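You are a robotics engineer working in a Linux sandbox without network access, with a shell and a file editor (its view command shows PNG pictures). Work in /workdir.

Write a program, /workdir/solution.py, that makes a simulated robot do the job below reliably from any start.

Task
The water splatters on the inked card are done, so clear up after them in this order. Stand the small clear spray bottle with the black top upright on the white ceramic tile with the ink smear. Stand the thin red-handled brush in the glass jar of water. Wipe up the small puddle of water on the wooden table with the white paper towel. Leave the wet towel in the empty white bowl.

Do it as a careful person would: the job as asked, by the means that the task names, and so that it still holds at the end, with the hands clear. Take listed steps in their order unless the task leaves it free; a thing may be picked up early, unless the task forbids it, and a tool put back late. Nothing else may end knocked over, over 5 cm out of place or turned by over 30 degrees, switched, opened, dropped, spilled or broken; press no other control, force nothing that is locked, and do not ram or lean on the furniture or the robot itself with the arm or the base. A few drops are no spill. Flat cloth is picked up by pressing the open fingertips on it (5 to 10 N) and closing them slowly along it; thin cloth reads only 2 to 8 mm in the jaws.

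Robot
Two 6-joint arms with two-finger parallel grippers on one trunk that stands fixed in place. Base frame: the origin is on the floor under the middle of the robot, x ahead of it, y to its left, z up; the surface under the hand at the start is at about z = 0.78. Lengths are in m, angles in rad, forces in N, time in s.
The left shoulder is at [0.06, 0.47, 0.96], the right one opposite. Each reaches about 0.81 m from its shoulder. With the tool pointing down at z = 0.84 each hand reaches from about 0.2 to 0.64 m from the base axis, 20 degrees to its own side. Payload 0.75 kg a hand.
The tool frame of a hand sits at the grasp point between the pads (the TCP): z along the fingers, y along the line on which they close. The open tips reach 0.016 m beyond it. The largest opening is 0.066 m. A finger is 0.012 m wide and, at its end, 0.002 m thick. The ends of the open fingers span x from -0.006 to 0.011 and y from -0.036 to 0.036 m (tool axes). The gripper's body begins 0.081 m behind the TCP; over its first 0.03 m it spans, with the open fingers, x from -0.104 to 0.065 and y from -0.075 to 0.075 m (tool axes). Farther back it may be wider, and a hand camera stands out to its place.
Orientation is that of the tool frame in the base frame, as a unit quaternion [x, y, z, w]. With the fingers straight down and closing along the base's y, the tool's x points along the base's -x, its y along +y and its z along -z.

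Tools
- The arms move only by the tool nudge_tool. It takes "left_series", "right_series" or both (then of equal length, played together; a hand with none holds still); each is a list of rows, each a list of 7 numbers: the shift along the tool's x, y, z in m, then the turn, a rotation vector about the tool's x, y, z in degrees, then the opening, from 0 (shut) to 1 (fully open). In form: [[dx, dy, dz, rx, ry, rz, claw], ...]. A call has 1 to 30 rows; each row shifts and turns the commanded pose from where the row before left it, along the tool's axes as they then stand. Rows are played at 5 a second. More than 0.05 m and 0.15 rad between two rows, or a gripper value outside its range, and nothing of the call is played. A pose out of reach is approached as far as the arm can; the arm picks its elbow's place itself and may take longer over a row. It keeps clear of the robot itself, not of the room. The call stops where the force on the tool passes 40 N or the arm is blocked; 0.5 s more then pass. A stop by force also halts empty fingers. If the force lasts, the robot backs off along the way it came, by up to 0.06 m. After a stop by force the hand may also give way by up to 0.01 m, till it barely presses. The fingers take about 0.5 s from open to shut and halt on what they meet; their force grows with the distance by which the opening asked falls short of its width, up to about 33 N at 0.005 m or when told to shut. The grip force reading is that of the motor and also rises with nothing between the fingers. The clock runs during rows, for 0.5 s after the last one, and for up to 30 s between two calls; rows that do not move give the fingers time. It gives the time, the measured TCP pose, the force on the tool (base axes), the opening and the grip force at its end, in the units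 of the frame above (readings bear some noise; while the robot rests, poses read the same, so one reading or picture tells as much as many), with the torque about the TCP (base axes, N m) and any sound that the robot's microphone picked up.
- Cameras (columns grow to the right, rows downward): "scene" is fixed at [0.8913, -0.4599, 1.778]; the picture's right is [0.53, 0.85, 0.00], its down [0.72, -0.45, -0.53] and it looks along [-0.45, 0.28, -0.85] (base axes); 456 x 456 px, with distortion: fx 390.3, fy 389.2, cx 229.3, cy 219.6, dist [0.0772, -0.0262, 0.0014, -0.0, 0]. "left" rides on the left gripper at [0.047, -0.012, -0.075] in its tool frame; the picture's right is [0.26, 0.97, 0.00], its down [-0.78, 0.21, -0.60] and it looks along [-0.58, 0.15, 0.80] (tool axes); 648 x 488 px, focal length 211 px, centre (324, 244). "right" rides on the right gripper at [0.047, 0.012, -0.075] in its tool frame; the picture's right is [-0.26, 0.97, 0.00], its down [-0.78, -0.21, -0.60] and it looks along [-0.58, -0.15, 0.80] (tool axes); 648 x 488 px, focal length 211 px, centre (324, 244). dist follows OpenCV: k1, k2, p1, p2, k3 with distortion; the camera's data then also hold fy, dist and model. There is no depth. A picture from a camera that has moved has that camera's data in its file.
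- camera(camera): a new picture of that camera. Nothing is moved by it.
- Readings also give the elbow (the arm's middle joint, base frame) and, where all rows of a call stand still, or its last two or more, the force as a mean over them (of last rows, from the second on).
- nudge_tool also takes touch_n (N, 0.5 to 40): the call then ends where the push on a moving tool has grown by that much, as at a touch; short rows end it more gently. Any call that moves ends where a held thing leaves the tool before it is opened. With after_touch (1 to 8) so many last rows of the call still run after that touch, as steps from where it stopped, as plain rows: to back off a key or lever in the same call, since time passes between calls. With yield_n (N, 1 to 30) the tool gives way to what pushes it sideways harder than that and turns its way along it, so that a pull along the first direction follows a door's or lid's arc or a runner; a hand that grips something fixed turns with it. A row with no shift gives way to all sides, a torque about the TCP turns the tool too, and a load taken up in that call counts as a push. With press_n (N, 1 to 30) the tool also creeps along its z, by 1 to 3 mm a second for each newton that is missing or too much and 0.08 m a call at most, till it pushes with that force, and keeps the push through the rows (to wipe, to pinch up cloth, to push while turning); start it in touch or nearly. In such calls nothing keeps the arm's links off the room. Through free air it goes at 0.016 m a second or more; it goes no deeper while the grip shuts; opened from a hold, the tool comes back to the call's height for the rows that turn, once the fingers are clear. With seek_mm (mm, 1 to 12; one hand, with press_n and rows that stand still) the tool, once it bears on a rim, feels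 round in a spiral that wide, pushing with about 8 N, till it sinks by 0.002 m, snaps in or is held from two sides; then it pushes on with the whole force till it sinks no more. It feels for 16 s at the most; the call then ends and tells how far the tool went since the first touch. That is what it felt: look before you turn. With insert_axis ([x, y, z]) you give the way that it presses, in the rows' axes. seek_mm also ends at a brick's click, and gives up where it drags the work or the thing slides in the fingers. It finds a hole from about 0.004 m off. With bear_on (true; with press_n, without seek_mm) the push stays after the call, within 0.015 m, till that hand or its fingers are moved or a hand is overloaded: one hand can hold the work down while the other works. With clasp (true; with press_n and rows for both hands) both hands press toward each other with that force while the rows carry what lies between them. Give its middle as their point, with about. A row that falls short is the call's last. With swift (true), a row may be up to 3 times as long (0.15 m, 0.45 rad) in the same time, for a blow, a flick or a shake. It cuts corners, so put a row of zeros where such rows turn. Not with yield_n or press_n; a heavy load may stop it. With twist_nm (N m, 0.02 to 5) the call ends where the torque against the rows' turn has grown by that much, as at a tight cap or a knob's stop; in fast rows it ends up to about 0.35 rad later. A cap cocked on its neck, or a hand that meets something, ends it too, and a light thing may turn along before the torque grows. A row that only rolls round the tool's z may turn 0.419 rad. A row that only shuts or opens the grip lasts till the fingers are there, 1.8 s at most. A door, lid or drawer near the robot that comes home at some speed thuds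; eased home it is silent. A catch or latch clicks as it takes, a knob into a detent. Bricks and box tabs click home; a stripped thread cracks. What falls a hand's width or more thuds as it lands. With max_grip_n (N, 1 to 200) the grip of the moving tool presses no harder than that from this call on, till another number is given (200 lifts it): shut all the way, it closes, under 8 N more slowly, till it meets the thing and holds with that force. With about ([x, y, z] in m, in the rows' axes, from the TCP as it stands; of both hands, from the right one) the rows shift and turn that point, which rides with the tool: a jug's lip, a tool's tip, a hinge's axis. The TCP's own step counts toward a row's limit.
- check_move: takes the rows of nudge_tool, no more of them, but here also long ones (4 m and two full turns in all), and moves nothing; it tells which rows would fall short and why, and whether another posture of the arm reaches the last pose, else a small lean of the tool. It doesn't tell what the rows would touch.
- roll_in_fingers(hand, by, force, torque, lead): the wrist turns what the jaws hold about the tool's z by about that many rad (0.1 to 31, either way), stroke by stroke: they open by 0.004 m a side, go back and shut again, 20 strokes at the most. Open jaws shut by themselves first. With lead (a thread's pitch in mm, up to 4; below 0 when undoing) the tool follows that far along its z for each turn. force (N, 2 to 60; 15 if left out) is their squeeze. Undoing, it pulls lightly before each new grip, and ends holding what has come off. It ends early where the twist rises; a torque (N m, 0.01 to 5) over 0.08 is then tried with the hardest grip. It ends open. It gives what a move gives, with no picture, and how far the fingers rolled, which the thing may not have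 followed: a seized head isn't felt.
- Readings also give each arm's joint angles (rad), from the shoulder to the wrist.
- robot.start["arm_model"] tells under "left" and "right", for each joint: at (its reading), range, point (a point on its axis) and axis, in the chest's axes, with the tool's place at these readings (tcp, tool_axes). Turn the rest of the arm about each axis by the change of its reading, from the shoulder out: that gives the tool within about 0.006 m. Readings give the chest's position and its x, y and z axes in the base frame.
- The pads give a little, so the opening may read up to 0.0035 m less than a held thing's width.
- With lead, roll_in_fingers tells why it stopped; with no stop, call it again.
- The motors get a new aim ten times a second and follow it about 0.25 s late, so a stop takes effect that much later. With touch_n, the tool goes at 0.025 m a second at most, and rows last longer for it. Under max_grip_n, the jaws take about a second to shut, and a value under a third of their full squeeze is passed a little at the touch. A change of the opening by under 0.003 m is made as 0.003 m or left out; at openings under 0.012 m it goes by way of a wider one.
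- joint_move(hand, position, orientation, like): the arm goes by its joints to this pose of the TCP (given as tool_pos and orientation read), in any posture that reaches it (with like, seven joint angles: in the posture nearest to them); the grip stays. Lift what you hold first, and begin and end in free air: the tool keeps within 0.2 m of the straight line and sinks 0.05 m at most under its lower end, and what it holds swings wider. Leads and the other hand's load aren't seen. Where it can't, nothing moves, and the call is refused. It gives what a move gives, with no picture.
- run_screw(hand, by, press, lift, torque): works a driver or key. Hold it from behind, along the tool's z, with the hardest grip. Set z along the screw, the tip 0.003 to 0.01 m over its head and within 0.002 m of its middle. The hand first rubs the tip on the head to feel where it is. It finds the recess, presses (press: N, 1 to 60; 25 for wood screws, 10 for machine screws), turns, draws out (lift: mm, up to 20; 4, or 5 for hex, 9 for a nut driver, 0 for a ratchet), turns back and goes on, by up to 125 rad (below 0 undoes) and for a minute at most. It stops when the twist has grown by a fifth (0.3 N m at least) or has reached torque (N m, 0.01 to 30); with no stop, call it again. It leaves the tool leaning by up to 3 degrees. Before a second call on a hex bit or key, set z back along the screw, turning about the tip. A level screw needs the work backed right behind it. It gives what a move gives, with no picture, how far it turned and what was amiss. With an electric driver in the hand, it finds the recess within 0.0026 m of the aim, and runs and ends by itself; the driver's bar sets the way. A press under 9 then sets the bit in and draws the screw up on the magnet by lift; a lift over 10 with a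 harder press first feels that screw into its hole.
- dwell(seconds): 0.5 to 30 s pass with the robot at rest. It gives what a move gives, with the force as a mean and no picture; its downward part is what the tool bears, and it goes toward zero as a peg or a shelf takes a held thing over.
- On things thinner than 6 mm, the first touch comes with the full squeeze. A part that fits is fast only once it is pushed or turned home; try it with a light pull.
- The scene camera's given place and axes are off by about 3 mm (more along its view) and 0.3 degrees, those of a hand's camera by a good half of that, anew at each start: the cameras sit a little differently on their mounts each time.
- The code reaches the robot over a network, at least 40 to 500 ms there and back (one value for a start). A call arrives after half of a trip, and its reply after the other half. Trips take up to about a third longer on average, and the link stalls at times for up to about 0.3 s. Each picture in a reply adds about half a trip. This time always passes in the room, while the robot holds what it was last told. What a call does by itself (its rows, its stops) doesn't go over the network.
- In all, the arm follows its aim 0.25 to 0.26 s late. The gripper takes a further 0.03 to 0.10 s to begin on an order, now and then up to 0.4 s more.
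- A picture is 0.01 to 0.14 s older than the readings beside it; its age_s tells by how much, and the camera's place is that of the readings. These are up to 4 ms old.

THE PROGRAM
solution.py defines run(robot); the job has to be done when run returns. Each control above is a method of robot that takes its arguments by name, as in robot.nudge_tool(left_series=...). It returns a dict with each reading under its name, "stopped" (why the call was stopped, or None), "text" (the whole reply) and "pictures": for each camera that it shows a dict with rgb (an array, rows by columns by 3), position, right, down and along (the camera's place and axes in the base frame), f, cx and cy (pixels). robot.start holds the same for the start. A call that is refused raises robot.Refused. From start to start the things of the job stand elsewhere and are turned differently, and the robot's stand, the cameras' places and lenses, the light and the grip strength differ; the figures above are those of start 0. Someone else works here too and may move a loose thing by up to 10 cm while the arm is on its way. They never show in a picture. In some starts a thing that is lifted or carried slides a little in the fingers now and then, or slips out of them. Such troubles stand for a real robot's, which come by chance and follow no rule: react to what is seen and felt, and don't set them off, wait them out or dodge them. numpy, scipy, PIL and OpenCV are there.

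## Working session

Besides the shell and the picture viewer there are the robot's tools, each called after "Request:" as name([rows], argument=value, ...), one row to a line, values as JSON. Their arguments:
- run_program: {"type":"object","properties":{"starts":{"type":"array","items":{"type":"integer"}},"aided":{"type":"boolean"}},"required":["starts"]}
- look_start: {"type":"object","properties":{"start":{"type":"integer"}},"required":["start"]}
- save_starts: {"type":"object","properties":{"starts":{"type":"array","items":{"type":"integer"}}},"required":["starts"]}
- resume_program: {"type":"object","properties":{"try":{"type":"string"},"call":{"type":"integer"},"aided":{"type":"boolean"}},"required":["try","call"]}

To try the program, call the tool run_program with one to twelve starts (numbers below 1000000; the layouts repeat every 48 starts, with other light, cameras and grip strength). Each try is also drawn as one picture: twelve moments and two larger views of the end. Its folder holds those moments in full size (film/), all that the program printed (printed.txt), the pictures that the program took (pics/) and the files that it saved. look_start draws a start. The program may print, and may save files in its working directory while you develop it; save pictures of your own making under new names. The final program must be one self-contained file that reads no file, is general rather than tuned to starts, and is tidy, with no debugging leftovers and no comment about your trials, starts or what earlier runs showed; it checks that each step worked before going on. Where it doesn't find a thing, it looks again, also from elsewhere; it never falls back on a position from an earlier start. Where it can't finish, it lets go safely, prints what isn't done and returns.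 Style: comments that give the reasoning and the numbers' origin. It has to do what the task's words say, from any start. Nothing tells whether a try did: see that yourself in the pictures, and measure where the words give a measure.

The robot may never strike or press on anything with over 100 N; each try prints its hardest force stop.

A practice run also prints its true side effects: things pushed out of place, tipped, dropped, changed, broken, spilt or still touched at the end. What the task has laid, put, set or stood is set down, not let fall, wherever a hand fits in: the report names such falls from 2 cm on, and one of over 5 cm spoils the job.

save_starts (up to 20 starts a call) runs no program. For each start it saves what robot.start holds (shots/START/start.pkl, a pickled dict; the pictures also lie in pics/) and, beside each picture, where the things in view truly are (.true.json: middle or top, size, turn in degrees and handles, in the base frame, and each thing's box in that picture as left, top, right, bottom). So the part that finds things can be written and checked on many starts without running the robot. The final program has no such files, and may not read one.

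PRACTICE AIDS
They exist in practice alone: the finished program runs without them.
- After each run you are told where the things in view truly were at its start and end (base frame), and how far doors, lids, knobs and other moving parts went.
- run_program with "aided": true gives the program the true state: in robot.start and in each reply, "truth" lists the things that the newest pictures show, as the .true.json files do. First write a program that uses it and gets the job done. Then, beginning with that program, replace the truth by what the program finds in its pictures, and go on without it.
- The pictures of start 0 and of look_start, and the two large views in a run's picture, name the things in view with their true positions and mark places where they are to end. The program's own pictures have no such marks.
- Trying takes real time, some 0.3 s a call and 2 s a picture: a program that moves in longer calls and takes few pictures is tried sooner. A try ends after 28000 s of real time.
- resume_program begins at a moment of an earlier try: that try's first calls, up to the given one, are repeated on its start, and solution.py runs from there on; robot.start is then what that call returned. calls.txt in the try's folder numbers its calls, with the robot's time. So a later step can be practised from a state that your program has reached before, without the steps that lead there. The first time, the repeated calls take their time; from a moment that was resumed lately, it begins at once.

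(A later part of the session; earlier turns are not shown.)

```bash
cd /workdir/dev; cat > lg.sh <<'E'
# usage: lg.sh run start [from to] [pattern-to-drop]
cat ../runs/$(printf %03d $1)_start$2/printed.txt | awk -v a=${3:-0} -v b=${4:-9999} '{ if (match($0,/#[0-9]+/)) n=substr($0,RSTART+1,RLENGTH-1)+0; if (n>=a && n<=b) print }' | grep -Ev "${5:- move |faults}" | sed 's/  */ /g; s/\[ /[/g; s/ \]/]/g' | cut -c1-${6:-190}
E
sh lg.sh 12 0
```

```text
 #18 note bottle True 0.815 [0.419 -0.195 0.78] [0. 0. 1.] TRUE [0.42, -0.2, 0.831] yaw -90.0 tilt 0 z [0.78, 0.883]
 #18 note brush True 0.887 [0.311 -0.348 0.78] [0.107 -0.994 0.] TRUE [0.313, -0.357, 0.784] yaw 97.0 tilt 0 z [0.78, 0.788]
 #18 note jar True 0.681 [0.425 -0.38 0.78] TRUE [0.426, -0.385, 0.823] yaw -146.0 tilt 0 z [0.78, 0.866]
 #18 note bowl True 0.648 [0.318 0.312 0.78] TRUE [0.317, 0.305, 0.803] yaw -84.0 tilt 0 z [0.78, 0.826]
 #18 note tile True 0.838 [0.713 -0.295 0.78] TRUE [0.718, -0.301, 0.783] yaw 151.0 tilt 0 z [0.78, 0.787]
 #18 note puddle True 1.209 [0.4 -0.015 0.78] 
 #18 note towel True 0.026 [0.619 -0.098 0.78] TRUE [0.62, -0.104, 0.784] yaw None tilt None z 0.787
 #21 note bottle True 0.862 [0.421 -0.194 0.78] [0. 0. 1.] TRUE [0.42, -0.2, 0.831] yaw -90.0 tilt 0 z [0.78, 0.883]
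 #21 note tile True 0.909 [0.718 -0.298 0.78] TRUE [0.718, -0.301, 0.783] yaw 151.0 tilt 0 z [0.78, 0.787]
 #24 refind bottle 1.04 c [0.423 -0.191 0.831] foot [0.423 -0.191 0.78] d [2. 3. -3.] ang 0.0 tilt 0 TRUE [0.42, -0.2, 0.831] yaw -90.0 tilt 0 z [0.78, 0.883]
 #26 refind bottle 0.95 c [0.424 -0.191 0.829] foot [0.424 -0.191 0.777] d [1. 0. -3.] ang 0.0 tilt 0 TRUE [0.42, -0.2, 0.831] yaw -90.0 tilt 0 z [0.78, 0.883]
 #28 refind bottle 0.92 c [0.423 -0.192 0.832] foot [0.423 -0.192 0.781] d [-1. -1. 4.] ang 0.0 tilt 0 TRUE [0.42, -0.2, 0.831] yaw -90.0 tilt 0 z [0.78, 0.883]
#30 79s r jaws (0.0, 4) {'max_grip_n': 25} [0.421 -0.195 0.854] q[0.8 0.3 2.2 -1.3 0.5 2.1] F[4 5 -3] o0.0299
 #32 refind bottle 1.04 c [0.418 -0.195 0.869] foot [0.413 -0.195 0.818] d [-11. -0. 2.] ang 5.5 tilt 6 TRUE [0.423, -0.202, 0.867] yaw -91.0 tilt 1 z [0.816, 0.919]
 INHAND bottle [13. 7. 20.] belief [16. 0. 16.]
 #36 note tile True 0.630 [0.705 -0.288 0.78] TRUE [0.718, -0.301, 0.783] yaw 151.0 tilt 0 z [0.78, 0.787]
 #37 refind bottle 0.96 c [0.712 -0.296 0.867] foot [0.705 -0.299 0.816] d [-11. -7. 1.] ang 8.0 tilt 8 TRUE [0.72, -0.297, 0.875] yaw -65.0 tilt 1 z [0.823, 0.927]
 INHAND bottle [1. 4. 19.] belief [16. 0. 16.]
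 #40 note tile True 0.729 [0.695 -0.28 0.78] TRUE [0.718, -0.301, 0.783] yaw 151.0 tilt 0 z [0.78, 0.787]
 #41 refind bottle 0.96 c [0.701 -0.287 0.848] foot [0.695 -0.289 0.797] d [-10. -6. 1.] ang 7.1 tilt 7 TRUE [0.708, -0.289, 0.854] yaw -65.0 tilt 1 z [0.803, 0.906]
 INHAND bottle [3. 4. 20.] belief [16. 0. 16.]
#43 96s r jaws (1.0, 5) {} [0.694 -0.282 0.862] q[0.2 0.7 1.3 0.6 0.3 -0.6] F[20 1 -7] o0.0660
 #49 note bottle True 0.851 [0.694 -0.28 0.78] [0. 0. 1.] TRUE [0.698, -0.285, 0.838] yaw -65.0 tilt 0 z [0.787, 0.89]
 #49 note tile True 0.884 [0.713 -0.298 0.78] TRUE [0.718, -0.301, 0.783] yaw 151.0 tilt 0 z [0.78, 0.787]
 #52 note jar True 0.736 [0.425 -0.38 0.78] TRUE [0.426, -0.385, 0.823] yaw -146.0 tilt 0 z [0.78, 0.866]
 #52 note brush True 1.052 [0.311 -0.351 0.78] [0.11 -0.994 0.] TRUE [0.313, -0.357, 0.784] yaw 97.0 tilt 0 z [0.78, 0.788]
 #55 refind brush 0.99 c [0.311 -0.352 0.788] foot [0.301 -0.266 0.788] d [-1. -1. 4.] ang 0.4 tilt 90 TRUE [0.313, -0.357, 0.784] yaw 97.0 tilt 0 z [0.78, 0.788]
 #57 refind brush 1.22 c [0.311 -0.35 0.789] foot [0.301 -0.265 0.789] d [0. 1. 1.] ang 0.1 tilt 90 TRUE [0.313, -0.357, 0.784] yaw 97.0 tilt 0 z [0.78, 0.788]
 #59 refind brush 0.99 c [0.312 -0.35 0.792] foot [0.302 -0.264 0.792] d [1. 1. 3.] ang 0.1 tilt 90 TRUE [0.313, -0.357, 0.784] yaw 97.0 tilt 0 z [0.78, 0.788]
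#61 124s r jaws (0.25, 4) {'press': 3} [0.32 -0.41 0.806] q[-0.3 0.2 2.5 1. 0.7 0.5] F[-1 1 1] o0.0161
#62 126s r jaws (0.0, 3) {'press': 3, 'max_grip_n': 200} [0.323 -0.41 0.805] q[-0.3 0.2 2.5 1. 0.7 0.4] F[-1 -1 6] o0.0000
TROUBLE the jaws missed the brush
 #66 note jar True 0.738 [0.425 -0.383 0.78] TRUE [0.426, -0.385, 0.823] yaw -146.0 tilt 0 z [0.78, 0.866]
 #66 note brush True 1.055 [0.311 -0.351 0.78] [0.111 -0.994 0.] TRUE [0.313, -0.357, 0.784] yaw 97.0 tilt 0 z [0.78, 0.788]
 #69 refind brush 0.99 c [0.312 -0.351 0.788] foot [0.301 -0.266 0.788] d [-0. -0. 4.] ang 0.4 tilt 90 TRUE [0.313, -0.357, 0.784] yaw 97.0 tilt 0 z [0.78, 0.788]
 #71 refind brush 1.12 c [0.311 -0.351 0.786] foot [0.301 -0.266 0.786] d [-1. 0. -2.] ang 0.5 tilt 90 TRUE [0.313, -0.357, 0.784] yaw 97.0 tilt 0 z [0.78, 0.788]
 #73 refind brush 0.98 c [0.312 -0.348 0.79] foot [0.302 -0.263 0.79] d [1. 3. 4.] ang 0.5 tilt 90 TRUE [0.313, -0.357, 0.784] yaw 97.0 tilt 0 z [0.78, 0.788]
#75 148s r jaws (0.25, 4) {'press': 3} [0.316 -0.392 0.805] q[-0.1 0.1 2.5 1. 0.6 0.6] F[7 -3 1] o0.0166
#76 149s r jaws (0.0, 3) {'press': 3, 'max_grip_n': 200} [0.316 -0.392 0.802] q[-0.1 0.1 2.5 1. 0.6 0.6] F[-2 -1 7] o0.0000
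TROUBLE the jaws missed the brush
 #80 note jar True 0.760 [0.425 -0.38 0.78] TRUE [0.426, -0.385, 0.823] yaw -146.0 tilt 0 z [0.78, 0.866]
 #80 note brush True 1.060 [0.31 -0.35 0.78] [0.11 -0.994 0.] TRUE [0.311, -0.357, 0.784] yaw 97.0 tilt 22 z [0.778, 0.789]
 #83 refind brush 1.08 c [0.308 -0.349 0.783] foot [0.296 -0.264 0.783] d [-4. 1. -1.] ang 1.6 tilt 90 TRUE [0.311, -0.357, 0.784] yaw 97.0 tilt 22 z [0.778, 0.789]
 #85 refind brush 1.23 c [0.311 -0.35 0.787] foot [0.3 -0.265 0.787] d [4. -1. 4.] ang 1.0 tilt 90 TRUE [0.311, -0.357, 0.784] yaw 97.0 tilt 22 z [0.778, 0.789]
 #87 refind brush 0.99 c [0.31 -0.35 0.791] foot [0.3 -0.264 0.791] d [-0. 1. 4.] ang 0.2 tilt 90 TRUE [0.311, -0.357, 0.784] yaw 97.0 tilt 22 z [0.778, 0.789]
#89 172s r jaws (0.25, 4) {'press': 3} [0.317 -0.41 0.805] q[-0.3 0.2 2.5 1. 0.7 0.4] F[-3 0 4] o0.0168
#90 173s r jaws (0.0, 3) {'press': 3, 'max_grip_n': 200} [0.318 -0.41 0.803] q[-0.3 0.2 2.5 1. 0.7 0.4] F[-7 0 7] o0.0000
TROUBLE the jaws missed the brush
 #94 note jar True 0.743 [0.425 -0.383 0.78] TRUE [0.426, -0.385, 0.823] yaw -146.0 tilt 0 z [0.78, 0.866]
 #94 note brush True 1.036 [0.31 -0.351 0.78] [0.107 -0.994 0.] TRUE [0.311, -0.357, 0.784] yaw 97.0 tilt 22 z [0.778, 0.789]
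 #97 refind brush 1.22 c [0.309 -0.351 0.787] foot [0.299 -0.265 0.787] d [-2. -0. 3.] ang 0.7 tilt 90 TRUE [0.311, -0.357, 0.784] yaw 97.0 tilt 22 z [0.778, 0.789]
 #99 refind brush 1.21 c [0.31 -0.351 0.787] foot [0.299 -0.265 0.787] d [1. -0. -0.] ang 0.3 tilt 90 TRUE [0.311, -0.357, 0.784] yaw 97.0 tilt 22 z [0.778, 0.789]
 #101 refind brush 0.99 c [0.31 -0.35 0.791] foot [0.3 -0.265 0.791] d [0. 1. 4.] ang 0.3 tilt 90 TRUE [0.311, -0.357, 0.784] yaw 97.0 tilt 22 z [0.778, 0.789]
#103 195s r jaws (0.25, 4) {'press': 3} [0.318 -0.41 0.804] q[-0.3 0.2 2.5 1. 0.7 0.4] F[5 -2 2] o0.0166
#104 197s r jaws (0.0, 3) {'press': 3, 'max_grip_n': 200} [0.321 -0.41 0.802] q[-0.3 0.2 2.5 1.1 0.7 0.4] F[4 -3 6] o0.0000
TROUBLE the jaws missed the brush
 #108 note jar True 0.758 [0.425 -0.383 0.78] TRUE [0.426, -0.385, 0.823] yaw -146.0 tilt 0 z [0.78, 0.866]
 #108 note brush True 1.029 [0.31 -0.35 0.78] [0.11 -0.994 0.] TRUE [0.311, -0.357, 0.784] yaw 97.0 tilt 22 z [0.778, 0.789]
 #111 refind brush 1.22 c [0.309 -0.352 0.788] foot [0.298 -0.266 0.788] d [-2. -1. 4.] ang 0.7 tilt 90 TRUE [0.311, -0.357, 0.784] yaw 97.0 tilt 22 z [0.778, 0.789]
 #113 refind brush 1.23 c [0.31 -0.351 0.787] foot [0.299 -0.266 0.787] d [1. 1. -1.] ang 0.0 tilt 90 TRUE [0.311, -0.357, 0.784] yaw 97.0 tilt 22 z [0.778, 0.789]
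 #115 refind brush 0.99 c [0.31 -0.35 0.791] foot [0.3 -0.265 0.791] d [0. 1. 3.] ang 0.1 tilt 90 TRUE [0.311, -0.357, 0.784] yaw 97.0 tilt 22 z [0.778, 0.789]
#117 219s r jaws (0.25, 4) {'press': 3} [0.316 -0.41 0.804] q[-0.3 0.2 2.5 1. 0.7 0.4] F[6 -1 1] o0.0168
#118 220s r jaws (0.0, 3) {'press': 3, 'max_grip_n': 200} [0.317 -0.41 0.802] q[-0.3 0.2 2.5 1.1 0.7 0.4] F[-1 0 7] o0.0000
TROUBLE the jaws missed the brush
 water 45.4375 0.0
 #127 note towel True 0.028 [0.618 -0.101 0.78] TRUE [0.62, -0.104, 0.784] yaw None tilt None z 0.787
 paper 1.0 0.7742566510172144
#134 248s r jaws (1.0, 8) {'press': 6} [0.604 -0.115 0.814] q[0.5 0.9 0.9 0.4 0.9 -0.7] F[-1 -1 5] o0.0658
#135 252s r jaws (0.0, 10) {'press': 6, 'max_grip_n': 200} [0.603 -0.109 0.799] q[0.5 1. 1. 0.4 0.8 -0.7] F[-13 -7 11] o0.0000
TROUBLE the jaws missed the towel
 water 41.5625 0.0
 #144 note towel True 0.028 [0.611 -0.108 0.78] TRUE [0.612, -0.112, 0.784] yaw None tilt None z 0.787
 paper 1.0 0.7809187279151943
#149 277s r jaws (1.0, 8) {'press': 6} [0.583 -0.122 0.798] q[0.5 0.9 1.1 0.4 0.8 -0.7] F[-11 -7 11] o0.0658
#150 282s r jaws (0.0, 10) {'press': 6, 'max_grip_n': 200} [0.583 -0.118 0.798] q[0.5 0.9 1. 0.4 0.8 -0.7] F[2 1 12] o0.0018
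#157 296s r jaws (0.0, 3) {'press': 3} [0.303 -0.044 0.799] q[1. 0.5 1.9 -0.1 0.3 0.4] F[-2 -2 10] o0.0018
TROUBLE stopped in row 27 (right hand): the force on the tool passed its limit at 40 N (the readings are from after the stop); the commanded pose is now the measured one
TROUBLE stopped in row 3 (right hand): the force on the tool passed its limit at 40 N (the readings are from after the stop); the commanded pose is now the measured one
TROUBLE stopped in row 3 (right hand): the force on the tool passed its limit at 40 N (the readings are from after the stop); the commanded pose is now the measured one
 water 28.375000000000004 0.07330677290836653
 #173 note towel True 0.005 [0.47 -0.043 0.78] TRUE [0.488, -0.055, 0.795] yaw None tilt None z 0.821
 paper 0.8737335 0.8036951501154734
#178 355s r jaws (1.0, 8) {'press': 6} [0.471 -0.045 0.797] q[0.8 0.9 1. -0.1 1.1 1.2] F[-10 -12 12] o0.0660
#179 364s r jaws (0.0, 10) {'press': 6, 'max_grip_n': 200} [0.474 -0.043 0.796] q[0.8 0.9 1. -0.1 1.1 1.2] F[10 10 13] o0.0028
#186 377s r jaws (0.0, 3) {'press': 3} [0.299 -0.133 0.797] q[0.9 0.4 2.1 0.1 0.5 0.2] F[-1 1 9] o0.0028
TROUBLE stopped in row 27 (right hand): the force on the tool passed its limit at 40 N (the readings are from after the stop); the commanded pose is now the measured one
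 #197 note towel True 0.002 [0.464 -0.108 0.78] TRUE [0.471, -0.126, 0.795] yaw None tilt None z 0.822
 paper 0.9408006 0.7904761904761904
#203 440s l jaws (1.0, 8) {'press': 6} [0.455 -0.082 0.799] q[1. 1. 1. -0.6 0.5 0.7] F[-8 12 11] o0.0660
#204 443s l jaws (0.0, 10) {'press': 6, 'max_grip_n': 200} [0.456 -0.084 0.8] q[1. 1. 1. -0.6 0.5 0.7] F[-2 -2 12] o0.0018
 #211 note bowl True 0.748 [0.318 0.312 0.78] TRUE [0.317, 0.305, 0.803] yaw -84.0 tilt 0 z [0.78, 0.826]
 #215 note bowl True 0.554 [0.32 0.31 0.78] TRUE [0.317, 0.305, 0.803] yaw -84.0 tilt 0 z [0.78, 0.826]
#216 463s l jaws (0.5, 3) {} [0.318 0.31 0.815] q[0.6 0.2 2.3 -0.1 0.7 0.] F[2 -2 5] o0.0329
cpu 61 calls 222
 
```

View /workdir/runs/012_start0/film.png

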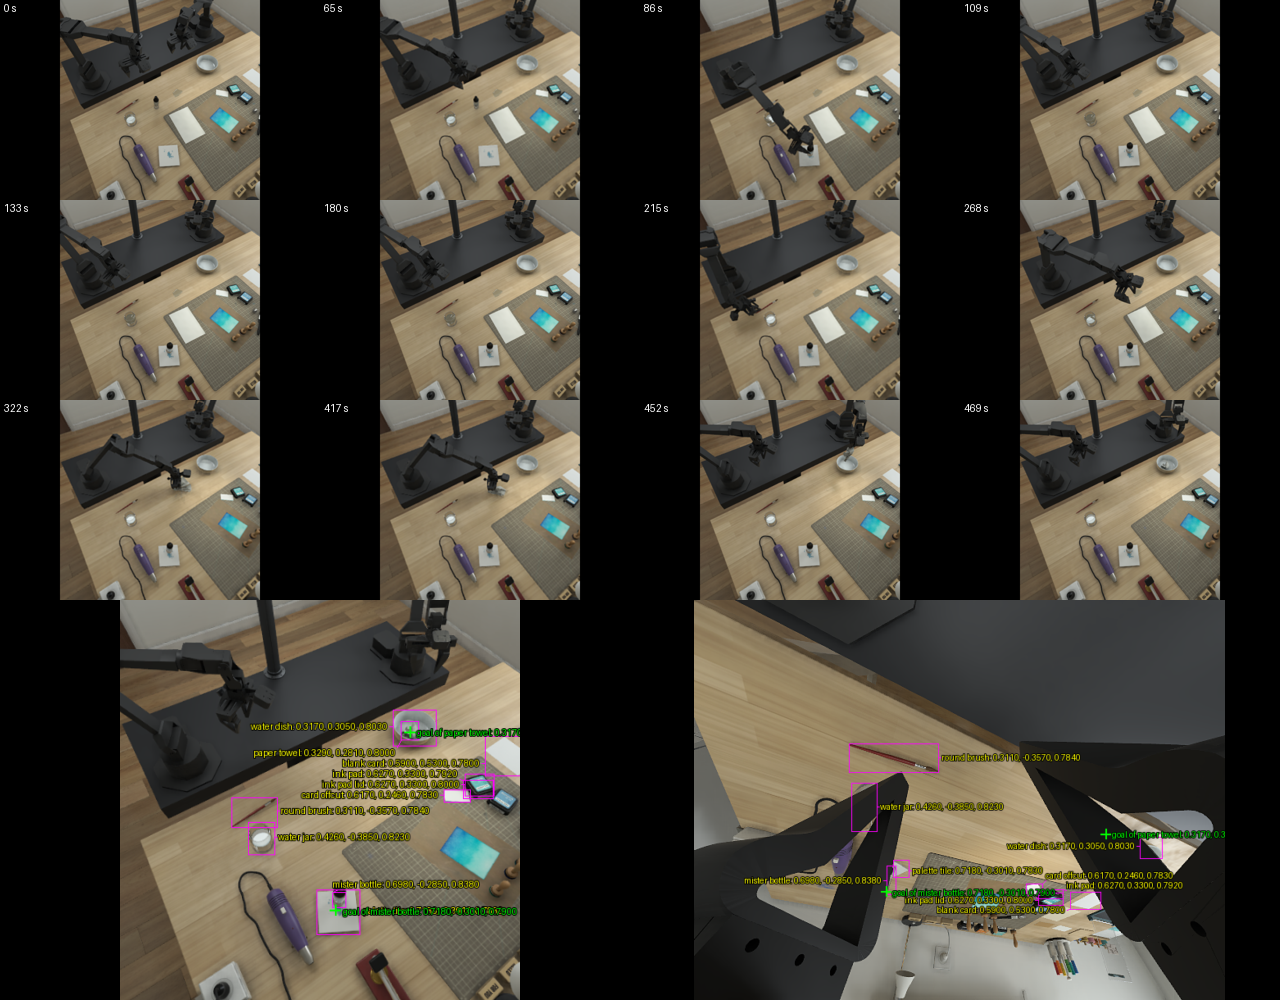

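```bash
cd /workdir/dev; wc -l *.py *.sh; cat p1_base.py
```

```text
    33 c1.py
    11 c2.py
    14 cache.py
  1059 clean.py
    28 common.py
   276 core.py
    58 dbg.py
    32 e1.py
    13 e2.py
    46 e3.py
    46 e4.py
    15 f1.py
  1117 full.py
    22 geo.py
    62 lib0.py
   197 p1_base.py
   221 p2_find.py
   166 p3_arm.py
   475 p4_job.py
    69 reg.py
    24 rp.py
    13 show.py
     8 t1.py
    20 t2.py
     8 t3.py
     8 t4.py
     9 t5.py
     6 t6.py
    13 t7.py
    17 t8.py
    25 tf.py
     6 v1.py
    15 w1.py
     3 b.sh
     2 lg.sh
  4137 total
import copy
import itertools
from collections import namedtuple

import cv2
import numpy as np
from scipy import ndimage
from scipy.spatial.transform import Rotation

TABLE = 0.78
UP = np.array([0.0, 0.0, 1.0])
DEG = np.pi / 180
FULL_OPENING = 0.066


class Trouble(Exception):
    """A step did not go as planned."""


def turn(vector):
    return Rotation.from_rotvec(vector).as_matrix()


def turn_of(matrix):
    return Rotation.from_matrix(matrix).as_rotvec()


def attitude(heading, lean):
    """Tool axes with the fingers leaning from straight down toward heading; jaws level."""
    return turn(UP * heading) @ turn([0, -lean, 0]) @ np.diag([-1.0, 1, -1])


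def at(xy, z):
    return np.array([xy[0], xy[1], z])


def toward(heading):
    return np.stack([np.cos(heading), np.sin(heading), np.zeros_like(heading)], -1)


def heading_of(vector):
    return np.arctan2(vector[1], vector[0])


def apart(a, b):
    return np.linalg.norm(np.asarray(a)[..., :2] - np.asarray(b)[..., :2], axis=-1)


def unit(vectors):
    return vectors / np.maximum(np.linalg.norm(vectors, axis=-1, keepdims=True), 1e-9)


def ramp(values, zero, one):
    return np.clip((values - zero) / (one - zero), 0, 1)


def blur(image, sigma):
    return cv2.GaussianBlur(np.asarray(image, np.float32), (0, 0), sigma)


def disc(size):
    return cv2.getStructuringElement(cv2.MORPH_ELLIPSE, (size, size))


def grow(mask, size):
    return cv2.dilate(mask.astype(np.uint8), disc(size)) > 0


def shrink(mask, size):
    return cv2.erode(mask.astype(np.uint8), disc(size)) > 0


CELL = 0.0025
GRID = np.dstack(np.meshgrid(np.arange(0.14, 0.9, CELL), np.arange(-0.75, 0.85, CELL), [TABLE], indexing="ij"))


def log_colour(rgb):
    r, g, b = np.moveaxis(np.log(rgb.astype(np.float32) + 12), -1, 0)
    return np.dstack([(r + g + b) / 3, r - b, r - g])


class View:
    """A picture with the place and the lens of its camera."""

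    def __init__(self, picture, wood=None):
        self.rgb = picture["rgb"]
        self.place = np.array(picture["position"], float)
        self.axes = Rotation.from_matrix(np.transpose([picture[k] for k in ("right", "down", "along")])).as_matrix()
        self.focal = np.array([picture["f"], picture.get("fy", picture["f"])])
        self.centre = np.array([picture["cx"], picture["cy"]], float)
        self.dist = np.array(picture.get("dist", np.zeros(5)), float)
        value = blur(self.rgb.max(2), 1)
        self.dark = value < 0.4 * np.percentile(value, 85)
        self.open = np.ones(value.shape, np.float32)
        self.free = (~grow(shrink(self.dark, 7), 13)).astype(np.float32)
        colour = log_colour(blur(self.rgb, 0.7))
        strip = GRID[32:136:4, 120:500:4]
        self.wood = np.median(self.sample(colour, strip)[self.sample(self.free, strip) > 0.99], 0) if wood is None else wood
        light, warm, pink = np.moveaxis(colour - self.wood, -1, 0)
        pale = -(warm + pink) / 0.45
        like_wood = (np.abs(pale) < 0.2) & ~self.dark
        light = light - (np.percentile(light[like_wood], 60) if like_wood.any() else 0)
        off_grey = pink - 0.36 * warm
        self.shades = {
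            "light": light,
            "pale": pale,
            "wet": pale - 1.3 * light,
            "white": ramp(pale, 0.55, 0.8) * ramp(pale, 1.55, 1.35) * ramp(light, -0.15, 0.05),
            "grey": ramp(pale, 0.55, 0.8) * ramp(light, -0.9, -0.7),
            "blue": ramp(pale, 1.35, 1.7) * ramp(light, -0.6, -0.4),
            "black": ramp(light, -0.45, -1.0) * ramp(np.abs(off_grey), 0.25, 0.12),
            "dim": ramp(light, -0.15, -0.6) * ramp(off_grey, 0.25, 0.12),
            "red": ramp(off_grey, 0.04, 0.25) * ramp(warm, -0.2, 0.0),
            "purple": ramp(off_grey, 0.15, 0.25) * ramp(warm, -0.3, -0.45),
        }

    def project(self, points):
        local = (points - self.place) @ self.axes
        depth = np.maximum(local[..., 2], 1e-3)
        x, y = local[..., 0] / depth, local[..., 1] / depth
        k1, k2, p1, p2, k3 = self.dist
        r2 = np.minimum(x * x + y * y, 1.2)
        gain = 1 + r2 * (k1 + r2 * (k2 + r2 * k3))
        pixels = np.stack([x * gain + 2 * p1 * x * y + p2 * (r2 + 2 * x * x),
                           y * gain + p1 * (r2 + 2 * y * y) + 2 * p2 * x * y], -1) * self.focal + self.centre
        return np.where(local[..., 2:] > 1e-3, np.clip(pixels, -1e4, 1e4), -1e4).astype(np.float32)

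    def rays(self, pixels):
        flat = (pixels - self.centre) / self.focal
        return np.concatenate([flat, np.ones_like(flat[..., :1])], -1) @ self.axes.T

    def sample(self, image, points):
        return cv2.remap(np.asarray(image, np.float32), self.project(points), None, cv2.INTER_LINEAR)

    def without(self, bodies):
        view = copy.copy(self)
        view.open = self.open.copy()
        for corners in bodies:
            ahead = corners[(corners - self.place) @ self.axes[:, 2] > 0.002]
            if len(ahead):
                cv2.fillConvexPoly(view.open, cv2.convexHull(self.project(ahead).astype(np.int32)), 0)
        view.free = self.free * view.open
        return view

    def moved(self, change, pivot):
        view = copy.copy(self)
        rotation = turn(change[3:])
        view.place, view.axes = pivot + change[:3] + rotation @ (self.place - pivot), rotation @ self.axes
        return view


FINGER = np.array([[0.012, 0, 0.017], [-0.007, 0, 0.017], [-0.016, 0, -0.04], [-0.016, 0, -0.085],
                   [0.022, 0.003, -0.02], [0.028, 0.025, -0.037], [0.028, 0.05, -0.06], [0, 0.05, -0.085]])


def align(view, scene, pivot, doubt):
    scale = 3
    height, width = np.array(view.rgb.shape[:2]) // scale

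    def reduced(image):
        whole = np.asarray(image, np.float32)[:height * scale, :width * scale]
        return cv2.resize(whole, (width, height), interpolation=cv2.INTER_AREA)

    def detail(image, mask, sigma):
        fine, coarse = (blur(image * mask[..., None], s) / (blur(mask, s)[..., None] + 1e-4) for s in (sigma, 4 * sigma))
        return (fine - coarse) * [1, 1.5, 2]

    seen, known = log_colour(reduced(view.rgb)), log_colour(scene.rgb)
    free = reduced(view.free) > 0.99
    scene_free = ~grow(shrink(scene.dark, 3), 7)
    pixels = np.dstack(np.meshgrid(np.arange(width), np.arange(height))) * scale + (scale - 1) / 2
    change, prior = np.zeros(6), np.linalg.inv(doubt)
    levels = [5] * 6 + [3] * 6 if np.trace(doubt[3:, 3:]) > (2 * DEG) ** 2 else [2.5] * 3
    for sigma in levels + [1.5] * 5 + [1] * 7:
        trial = view.moved(change, pivot)
        rays = trial.rays(pixels)
        points = trial.place + rays * ((TABLE - trial.place[2]) / np.minimum(rays[..., 2:], -1e-3))
        mask = (free & (unit(rays)[..., 2] < -0.15) & (points[..., 0] > 0.2) & (points[..., 0] < 0.98)
                & (scene.sample(scene_free, points) > 0.99))
        inner = shrink(mask, 3)
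        if inner.sum() < 1500:
            return change, doubt, 0.0
        a, b = detail(seen, mask, sigma), detail(scene.sample(known, points), mask, sigma)
        down, right = (g[inner][..., None] for g in np.gradient((a + b) / 2, axis=(0, 1)))
        local = (points[inner] - trial.place) @ trial.axes
        du, dv = (view.focal[i] / scale * (trial.axes[:, i] - trial.axes[:, 2] * local[:, [i]] / local[:, 2:]) / local[:, 2:]
                  for i in (0, 1))
        slope = right * du[:, None] + down * dv[:, None]
        jacobian = np.concatenate([slope, np.cross((points[inner] - pivot - change[:3])[:, None], slope)], 2)
        misfit = blur(((a - b) ** 2).sum(2) * mask, 2 * sigma)[inner] / blur(mask, 2 * sigma)[inner]
        weighted = (jacobian / ((misfit + 0.02 ** 2) * 12 * sigma ** 2)[:, None, None]).reshape(-1, 6)
        information = weighted.T @ jacobian.reshape(-1, 6)
        change = change + 1.3 * np.linalg.solve(information + prior, weighted.T @ (a - b)[inner].ravel() - prior @ change)
    a, b = np.tanh(a[inner] / 0.15).ravel(), np.tanh(b[inner] / 0.15).ravel()
    return change, np.linalg.inv(information + prior), a @ b / np.sqrt((a @ a) * (b @ b))
```

```bash
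cd /workdir/dev; cat p2_find.py
```

```text
Band = namedtuple("Band", "shade heights radii weight")
Rod = namedtuple("Rod", "foot axis score")

BOTTLE_RADIUS = 0.0165
BOTTLE = [
    Band("black", [0.090, 0.094, 0.098, 0.109, 0.114, 0.122, 0.127], [0.0165, 0.0165, 0.016, 0.011, 0.011, 0.007, 0.007], 1.0),
    Band("black", [0.017, 0.024, 0.031], [0.0165] * 3, 0.3),
    Band("black", [0.058, 0.066, 0.074, 0.082], [0.0165] * 4, -0.4),
    Band("black", [0.135, 0.14, 0.15], [0.007] * 3, -0.3),
]
NOT_A_PLUG = Band("grey", [0.03, 0.045, 0.06, 0.075], [0.042] * 4, -0.4)
BRUSH = [
    Band("red", np.linspace(0.05, 0.169, 12), np.interp(np.arange(12), [0, 3, 11], [0.0035, 0.004, 0.0018]), 1.0),
    Band("red", [0.036, 0.044, 0.175, 0.183], [0.002] * 4, -0.3),
    Band("dim", [0.010, 0.015, 0.020], [0.003, 0.0035, 0.0035], 0.25),
]


def rod_score(view, model, feet, axes):
    """How well a round body fits the picture, for each of many poses, and how much of it is in sight."""
    score, sight = 0.0, []
    for band in model:
        centres = feet[:, None] + axes[:, None] * np.asarray(band.heights)[:, None]
        rays = centres - view.place
        distance = np.linalg.norm(rays, axis=-1, keepdims=True)
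        side = unit(np.cross(axes[:, None], rays))
        front = np.cross(axes[:, None], side)
        radius, pixel = np.asarray(band.radii)[:, None], distance / view.focal[0]
        shade = view.shades[band.shade] * view.open

        def mean(points):
            points = points.reshape(len(feet), -1, 3)
            seen = view.sample(view.open, points).mean(1)
            return view.sample(shade, points).mean(1) / np.maximum(seen, 0.3), seen

        if band.weight < 0:
            sideways = ramp(-(unit(rays) * front).sum(-1).mean(1), 0.2, 0.6)
            score = score + band.weight * sideways * mean(np.stack([centres + 0.7 * radius * (front + s * side) for s in (1, -1)], 1))[0]
            continue
        slant = np.clip(radius / np.maximum(-(rays * front).sum(-1, keepdims=True), 1e-6), 0, 0.9)
        steps = 1.5 * pixel + radius * [0, 0.3, 0.7]
        edges = [(slant * front + sign * np.sqrt(1 - slant ** 2) * side)[:, :, None] for sign in (1, -1)]
        inside, seen = mean(np.stack([centres[:, :, None] + edge * np.maximum(radius - steps, 0)[..., None] for edge in edges], 1))
        outside = mean(np.stack([centres[:, :, None] + edge * (radius + steps)[..., None] for edge in edges], 1))[0]
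        score = score + band.weight * (inside - outside)
        sight.append(seen)
    return score, sight[0]


def fit_rod(views, model, pose_of, guesses, spread):
    def scores(trials):
        feet, axes = np.broadcast_arrays(*pose_of(trials))
        score, sight = np.moveaxis([rod_score(view, model, feet, axes) for view in views], 1, 0)
        return (score * sight).sum(0) / np.maximum(sight.sum(0), 0.7)

    chance = np.random.default_rng(0)
    if len(guesses) == 0:
        return Rod(np.zeros(3), UP, -1.0)
    guesses = chance.permutation(guesses)[:24000]
    best = guesses[np.argmax(np.concatenate([scores(part) for part in np.array_split(guesses, len(guesses) // 3000 + 1)]))]
    scatter = np.diag(np.square(spread))
    for _ in range(9):
        trials = np.vstack([best, chance.multivariate_normal(best, scatter, 300)])
        values = scores(trials)
        leaders = trials[np.argsort(-values)[:25]]
        best, scatter = leaders[0], 1.3 * np.cov(leaders.T)
    foot, axis = np.broadcast_arrays(*pose_of(leaders.mean(0)[None]))
    return Rod(foot[0], axis[0], values.max())


def spots(views, shade, height, stride, allowed):
    points = GRID[::stride, ::stride] + UP * height
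    hits = sum(view.sample(view.shades[shade] * view.open, points) > 0.35 for view in views)
    return points[(hits > 0) & allowed[::stride, ::stride]][:, :2]


def with_headings(places, count):
    return np.c_[np.repeat(places, count, 0), np.tile(np.arange(count) * 2 * np.pi / count, len(places))]


def lying(height, middle):
    return lambda p: (np.c_[p[:, :2], np.full(len(p), TABLE + height)] - middle * toward(p[:, 2]), toward(p[:, 2]))


def find_standing_bottle(views, allowed, model=BOTTLE):
    return fit_rod(views, model, lambda p: (np.c_[p, np.full(len(p), TABLE + 0.003)], UP),
                   spots(views, "black", 0.1, 2, allowed), [0.004, 0.004])


def find_bottle(views, allowed):
    guesses = with_headings(spots(views, "black", BOTTLE_RADIUS, 3, allowed), 16)
    fallen = fit_rod(views, BOTTLE + [NOT_A_PLUG], lying(BOTTLE_RADIUS, 0.1), guesses, [0.005, 0.005, 0.2])
    return max(find_standing_bottle(views, allowed), fallen, key=lambda rod: rod.score + 0.1 * rod.axis[2])


def find_lying_brush(views, allowed):
    return fit_rod(views, BRUSH, lying(0.004, 0.11), with_headings(spots(views, "red", 0.004, 1, allowed), 60), [0.005, 0.005, 0.05])


def find_brush_in_jar(views, jar):
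    def pose_of(p):
        foot, rim = (np.c_[jar[:2] + np.clip(part, -0.036, 0.036), np.full(len(p), TABLE + z)]
                     for part, z in ((p[:, :2], JAR_FLOOR), (p[:, 2:], JAR_HEIGHT)))
        return foot, unit(rim - foot)

    return fit_rod(views, BRUSH, pose_of, np.random.default_rng(0).uniform(-0.034, 0.034, (12000, 4)), [0.004] * 4)


def refind_rod(views, model, rod, shifts, hinge, pivot):
    def pose_of(p):
        rotations = turn(p[:, :1] * hinge)
        return pivot + rotations @ (rod.foot - pivot) + p[:, 1:] @ shifts, rotations @ rod.axis

    guesses = np.random.default_rng(0).uniform(-1, 1, (2000, 1 + len(shifts)))
    return fit_rod(views, model, lambda p: pose_of(np.clip(p, -1.3, 1.3)), guesses, np.full(1 + len(shifts), 0.25))


def stencil(radius):
    steps = np.arange(-int(radius / CELL) - 1, int(radius / CELL) + 2) * CELL
    return steps[:, None] + 1j * steps[None, :]


def around(image, inner, outer):
    ring = (np.abs(stencil(outer)) >= inner) & (np.abs(stencil(outer)) <= outer)
    return cv2.filter2D(np.asarray(image, np.float32), -1, (ring / ring.sum()).astype(np.float32), borderType=cv2.BORDER_CONSTANT)


def rim_score(view, radius, height):
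    points = GRID + UP * height
    seen = shrink(view.sample(view.free, points) > 0.99, 3)
    slope = np.dot(np.dstack(np.gradient(view.sample(view.shades["light"], points))), [1, 1j])
    grain = seen * slope ** 2 / (blur(np.abs(slope) ** 2, 1) + 0.02 ** 2)
    offsets = stencil(radius + 2 * CELL)
    ring = ramp(np.abs(np.abs(offsets) - radius), 2 * CELL, 0.5 * CELL)
    kernel = ring / ring.sum() * np.exp(2j * np.angle(offsets))
    return sum(cv2.filter2D(part(grain).astype(np.float32), -1, part(kernel).astype(np.float32)) for part in (np.real, np.imag))


def ring_mean(view, image, inner, outer, height):
    points = GRID + UP * height
    seen = around(view.sample(view.free, points), inner, outer)
    return around(view.sample(image * view.free, points), inner, outer) / np.maximum(seen, 0.3), seen


Place = namedtuple("Place", "centre score")
JAR_RADIUS, JAR_HEIGHT, JAR_FLOOR, WATER_HEIGHT = 0.034, 0.086, 0.007, 0.043
BOWL_RADIUS, BOWL_HEIGHT = 0.077, 0.046
TILE_HALF, TILE_HEIGHT = 0.055, 0.007


def jar_score(view):
    pale, light = view.shades["pale"], view.shades["light"]
    glassy = ramp(pale, 0.1, 0.35) * ramp(light, -0.8, -0.55) * (1 - view.shades["purple"]) * (1 - view.shades["blue"])
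    inside, sight = ring_mean(view, glassy, 0, JAR_RADIUS, WATER_HEIGHT)
    outside = ring_mean(view, glassy, JAR_RADIUS, JAR_RADIUS + 0.015, WATER_HEIGHT)[0]
    rims = rim_score(view, 0.033, JAR_HEIGHT) + (rim_score(view, 0.031, WATER_HEIGHT) + rim_score(view, 0.032, 0.003)) / 2
    return (inside - outside + rims) / 2, sight


def bowl_score(view):
    inside, sight = ring_mean(view, view.shades["grey"], 0, BOWL_RADIUS, BOWL_HEIGHT)
    outside = ring_mean(view, view.shades["grey"], BOWL_RADIUS, BOWL_RADIUS + 0.015, BOWL_HEIGHT)[0]
    return (inside - outside + rim_score(view, BOWL_RADIUS, BOWL_HEIGHT)) / 2, sight


def tile_score(view):
    glaze = np.minimum(view.shades["grey"] * ramp(view.shades["light"], -0.5, -0.3), 1)
    inside, sight = ring_mean(view, glaze, 0, TILE_HALF, TILE_HEIGHT)
    outside = ring_mean(view, glaze, 1.15 * TILE_HALF, 1.5 * TILE_HALF, TILE_HEIGHT)[0]
    smear = ring_mean(view, view.shades["blue"], 0, 0.03, TILE_HEIGHT)[0]
    border = ring_mean(view, view.shades["white"], 0.035, 0.05, TILE_HEIGHT)[0]
    return (inside - outside) * ramp(smear, 0, 0.04) * ramp(border, 0.2, 0.6), sight


def puddle_score(view):
    wet = np.clip(view.shades["wet"], -0.3, 0.45)
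    inside, sight = ring_mean(view, wet, 0, 0.022, 0)
    outside = ring_mean(view, wet, 0.04, 0.06, 0)[0]
    strange = ring_mean(view, ramp(np.abs(view.shades["wet"]), 0.25, 0.5), 0.04, 0.06, 0)[0]
    solid = ring_mean(view, ramp(view.shades["light"], -0.2, -0.35), 0, 0.022, 0)[0]
    return (inside - outside) / 0.35 * ramp(strange + solid, 0.5, 0.1), sight


def find_place(views, score_of, allowed):
    scores, sights = np.moveaxis([score_of(view) for view in views], 1, 0)
    sights = sights * [ramp(unit(view.place - GRID)[..., 2], 0.25, 0.5) for view in views]
    total = allowed * (scores * sights).sum(0) / np.maximum(sights.sum(0), 0.7)
    return Place(GRID[np.unravel_index(np.argmax(total), total.shape)], total.max())


def chart(views, shade, height=0.0):
    """A shade seen from above: the least that any view shows there (NaN where none sees)."""
    points = GRID + UP * height
    return np.fmin.reduce([np.where((view.sample(view.free, points) > 0.99) & (unit(view.place - points)[..., 2] > 0.4),
                                    view.sample(view.shades[shade], points), np.nan) for view in views])


def blobs(mask):
    labels, count = ndimage.label(grow(shrink(mask, 5), 5))
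    return [ndimage.binary_fill_holes(labels == label) for label in range(1, count + 1)]


Sheet = namedtuple("Sheet", "centre score mask")


def find_towel(views, shade, allowed):
    found = [blob for blob in blobs((chart(views, shade, 0.005) > 0.5) & allowed) if blob.sum() * CELL ** 2 < 0.036]
    if not found:
        return Sheet(None, 0.0, None)
    mask = max(found, key=np.sum)
    return Sheet(GRID[mask].mean(0), mask.sum() * CELL ** 2, mask)


def find_water(view, allowed):
    """Wet cells of the table, and the cells that this view can judge."""
    pale, wet = (view.sample(view.shades[shade], GRID) for shade in ("pale", "wet"))
    bare = shrink(view.sample(view.free, GRID) > 0.99, 5) & ~grow(shrink(blur(pale, 1) > 0.45, 5), 13) & (GRID[..., 0] > 0.225)
    excess = np.zeros(wet.shape)
    for row in np.flatnonzero((bare & allowed).any(1)):
        excess[row, bare[row]] = wet[row, bare[row]] - ndimage.percentile_filter(wet[row, bare[row]], 40, 71)
    return (blur(excess, 1) > 0.09) & allowed, bare & allowed
```

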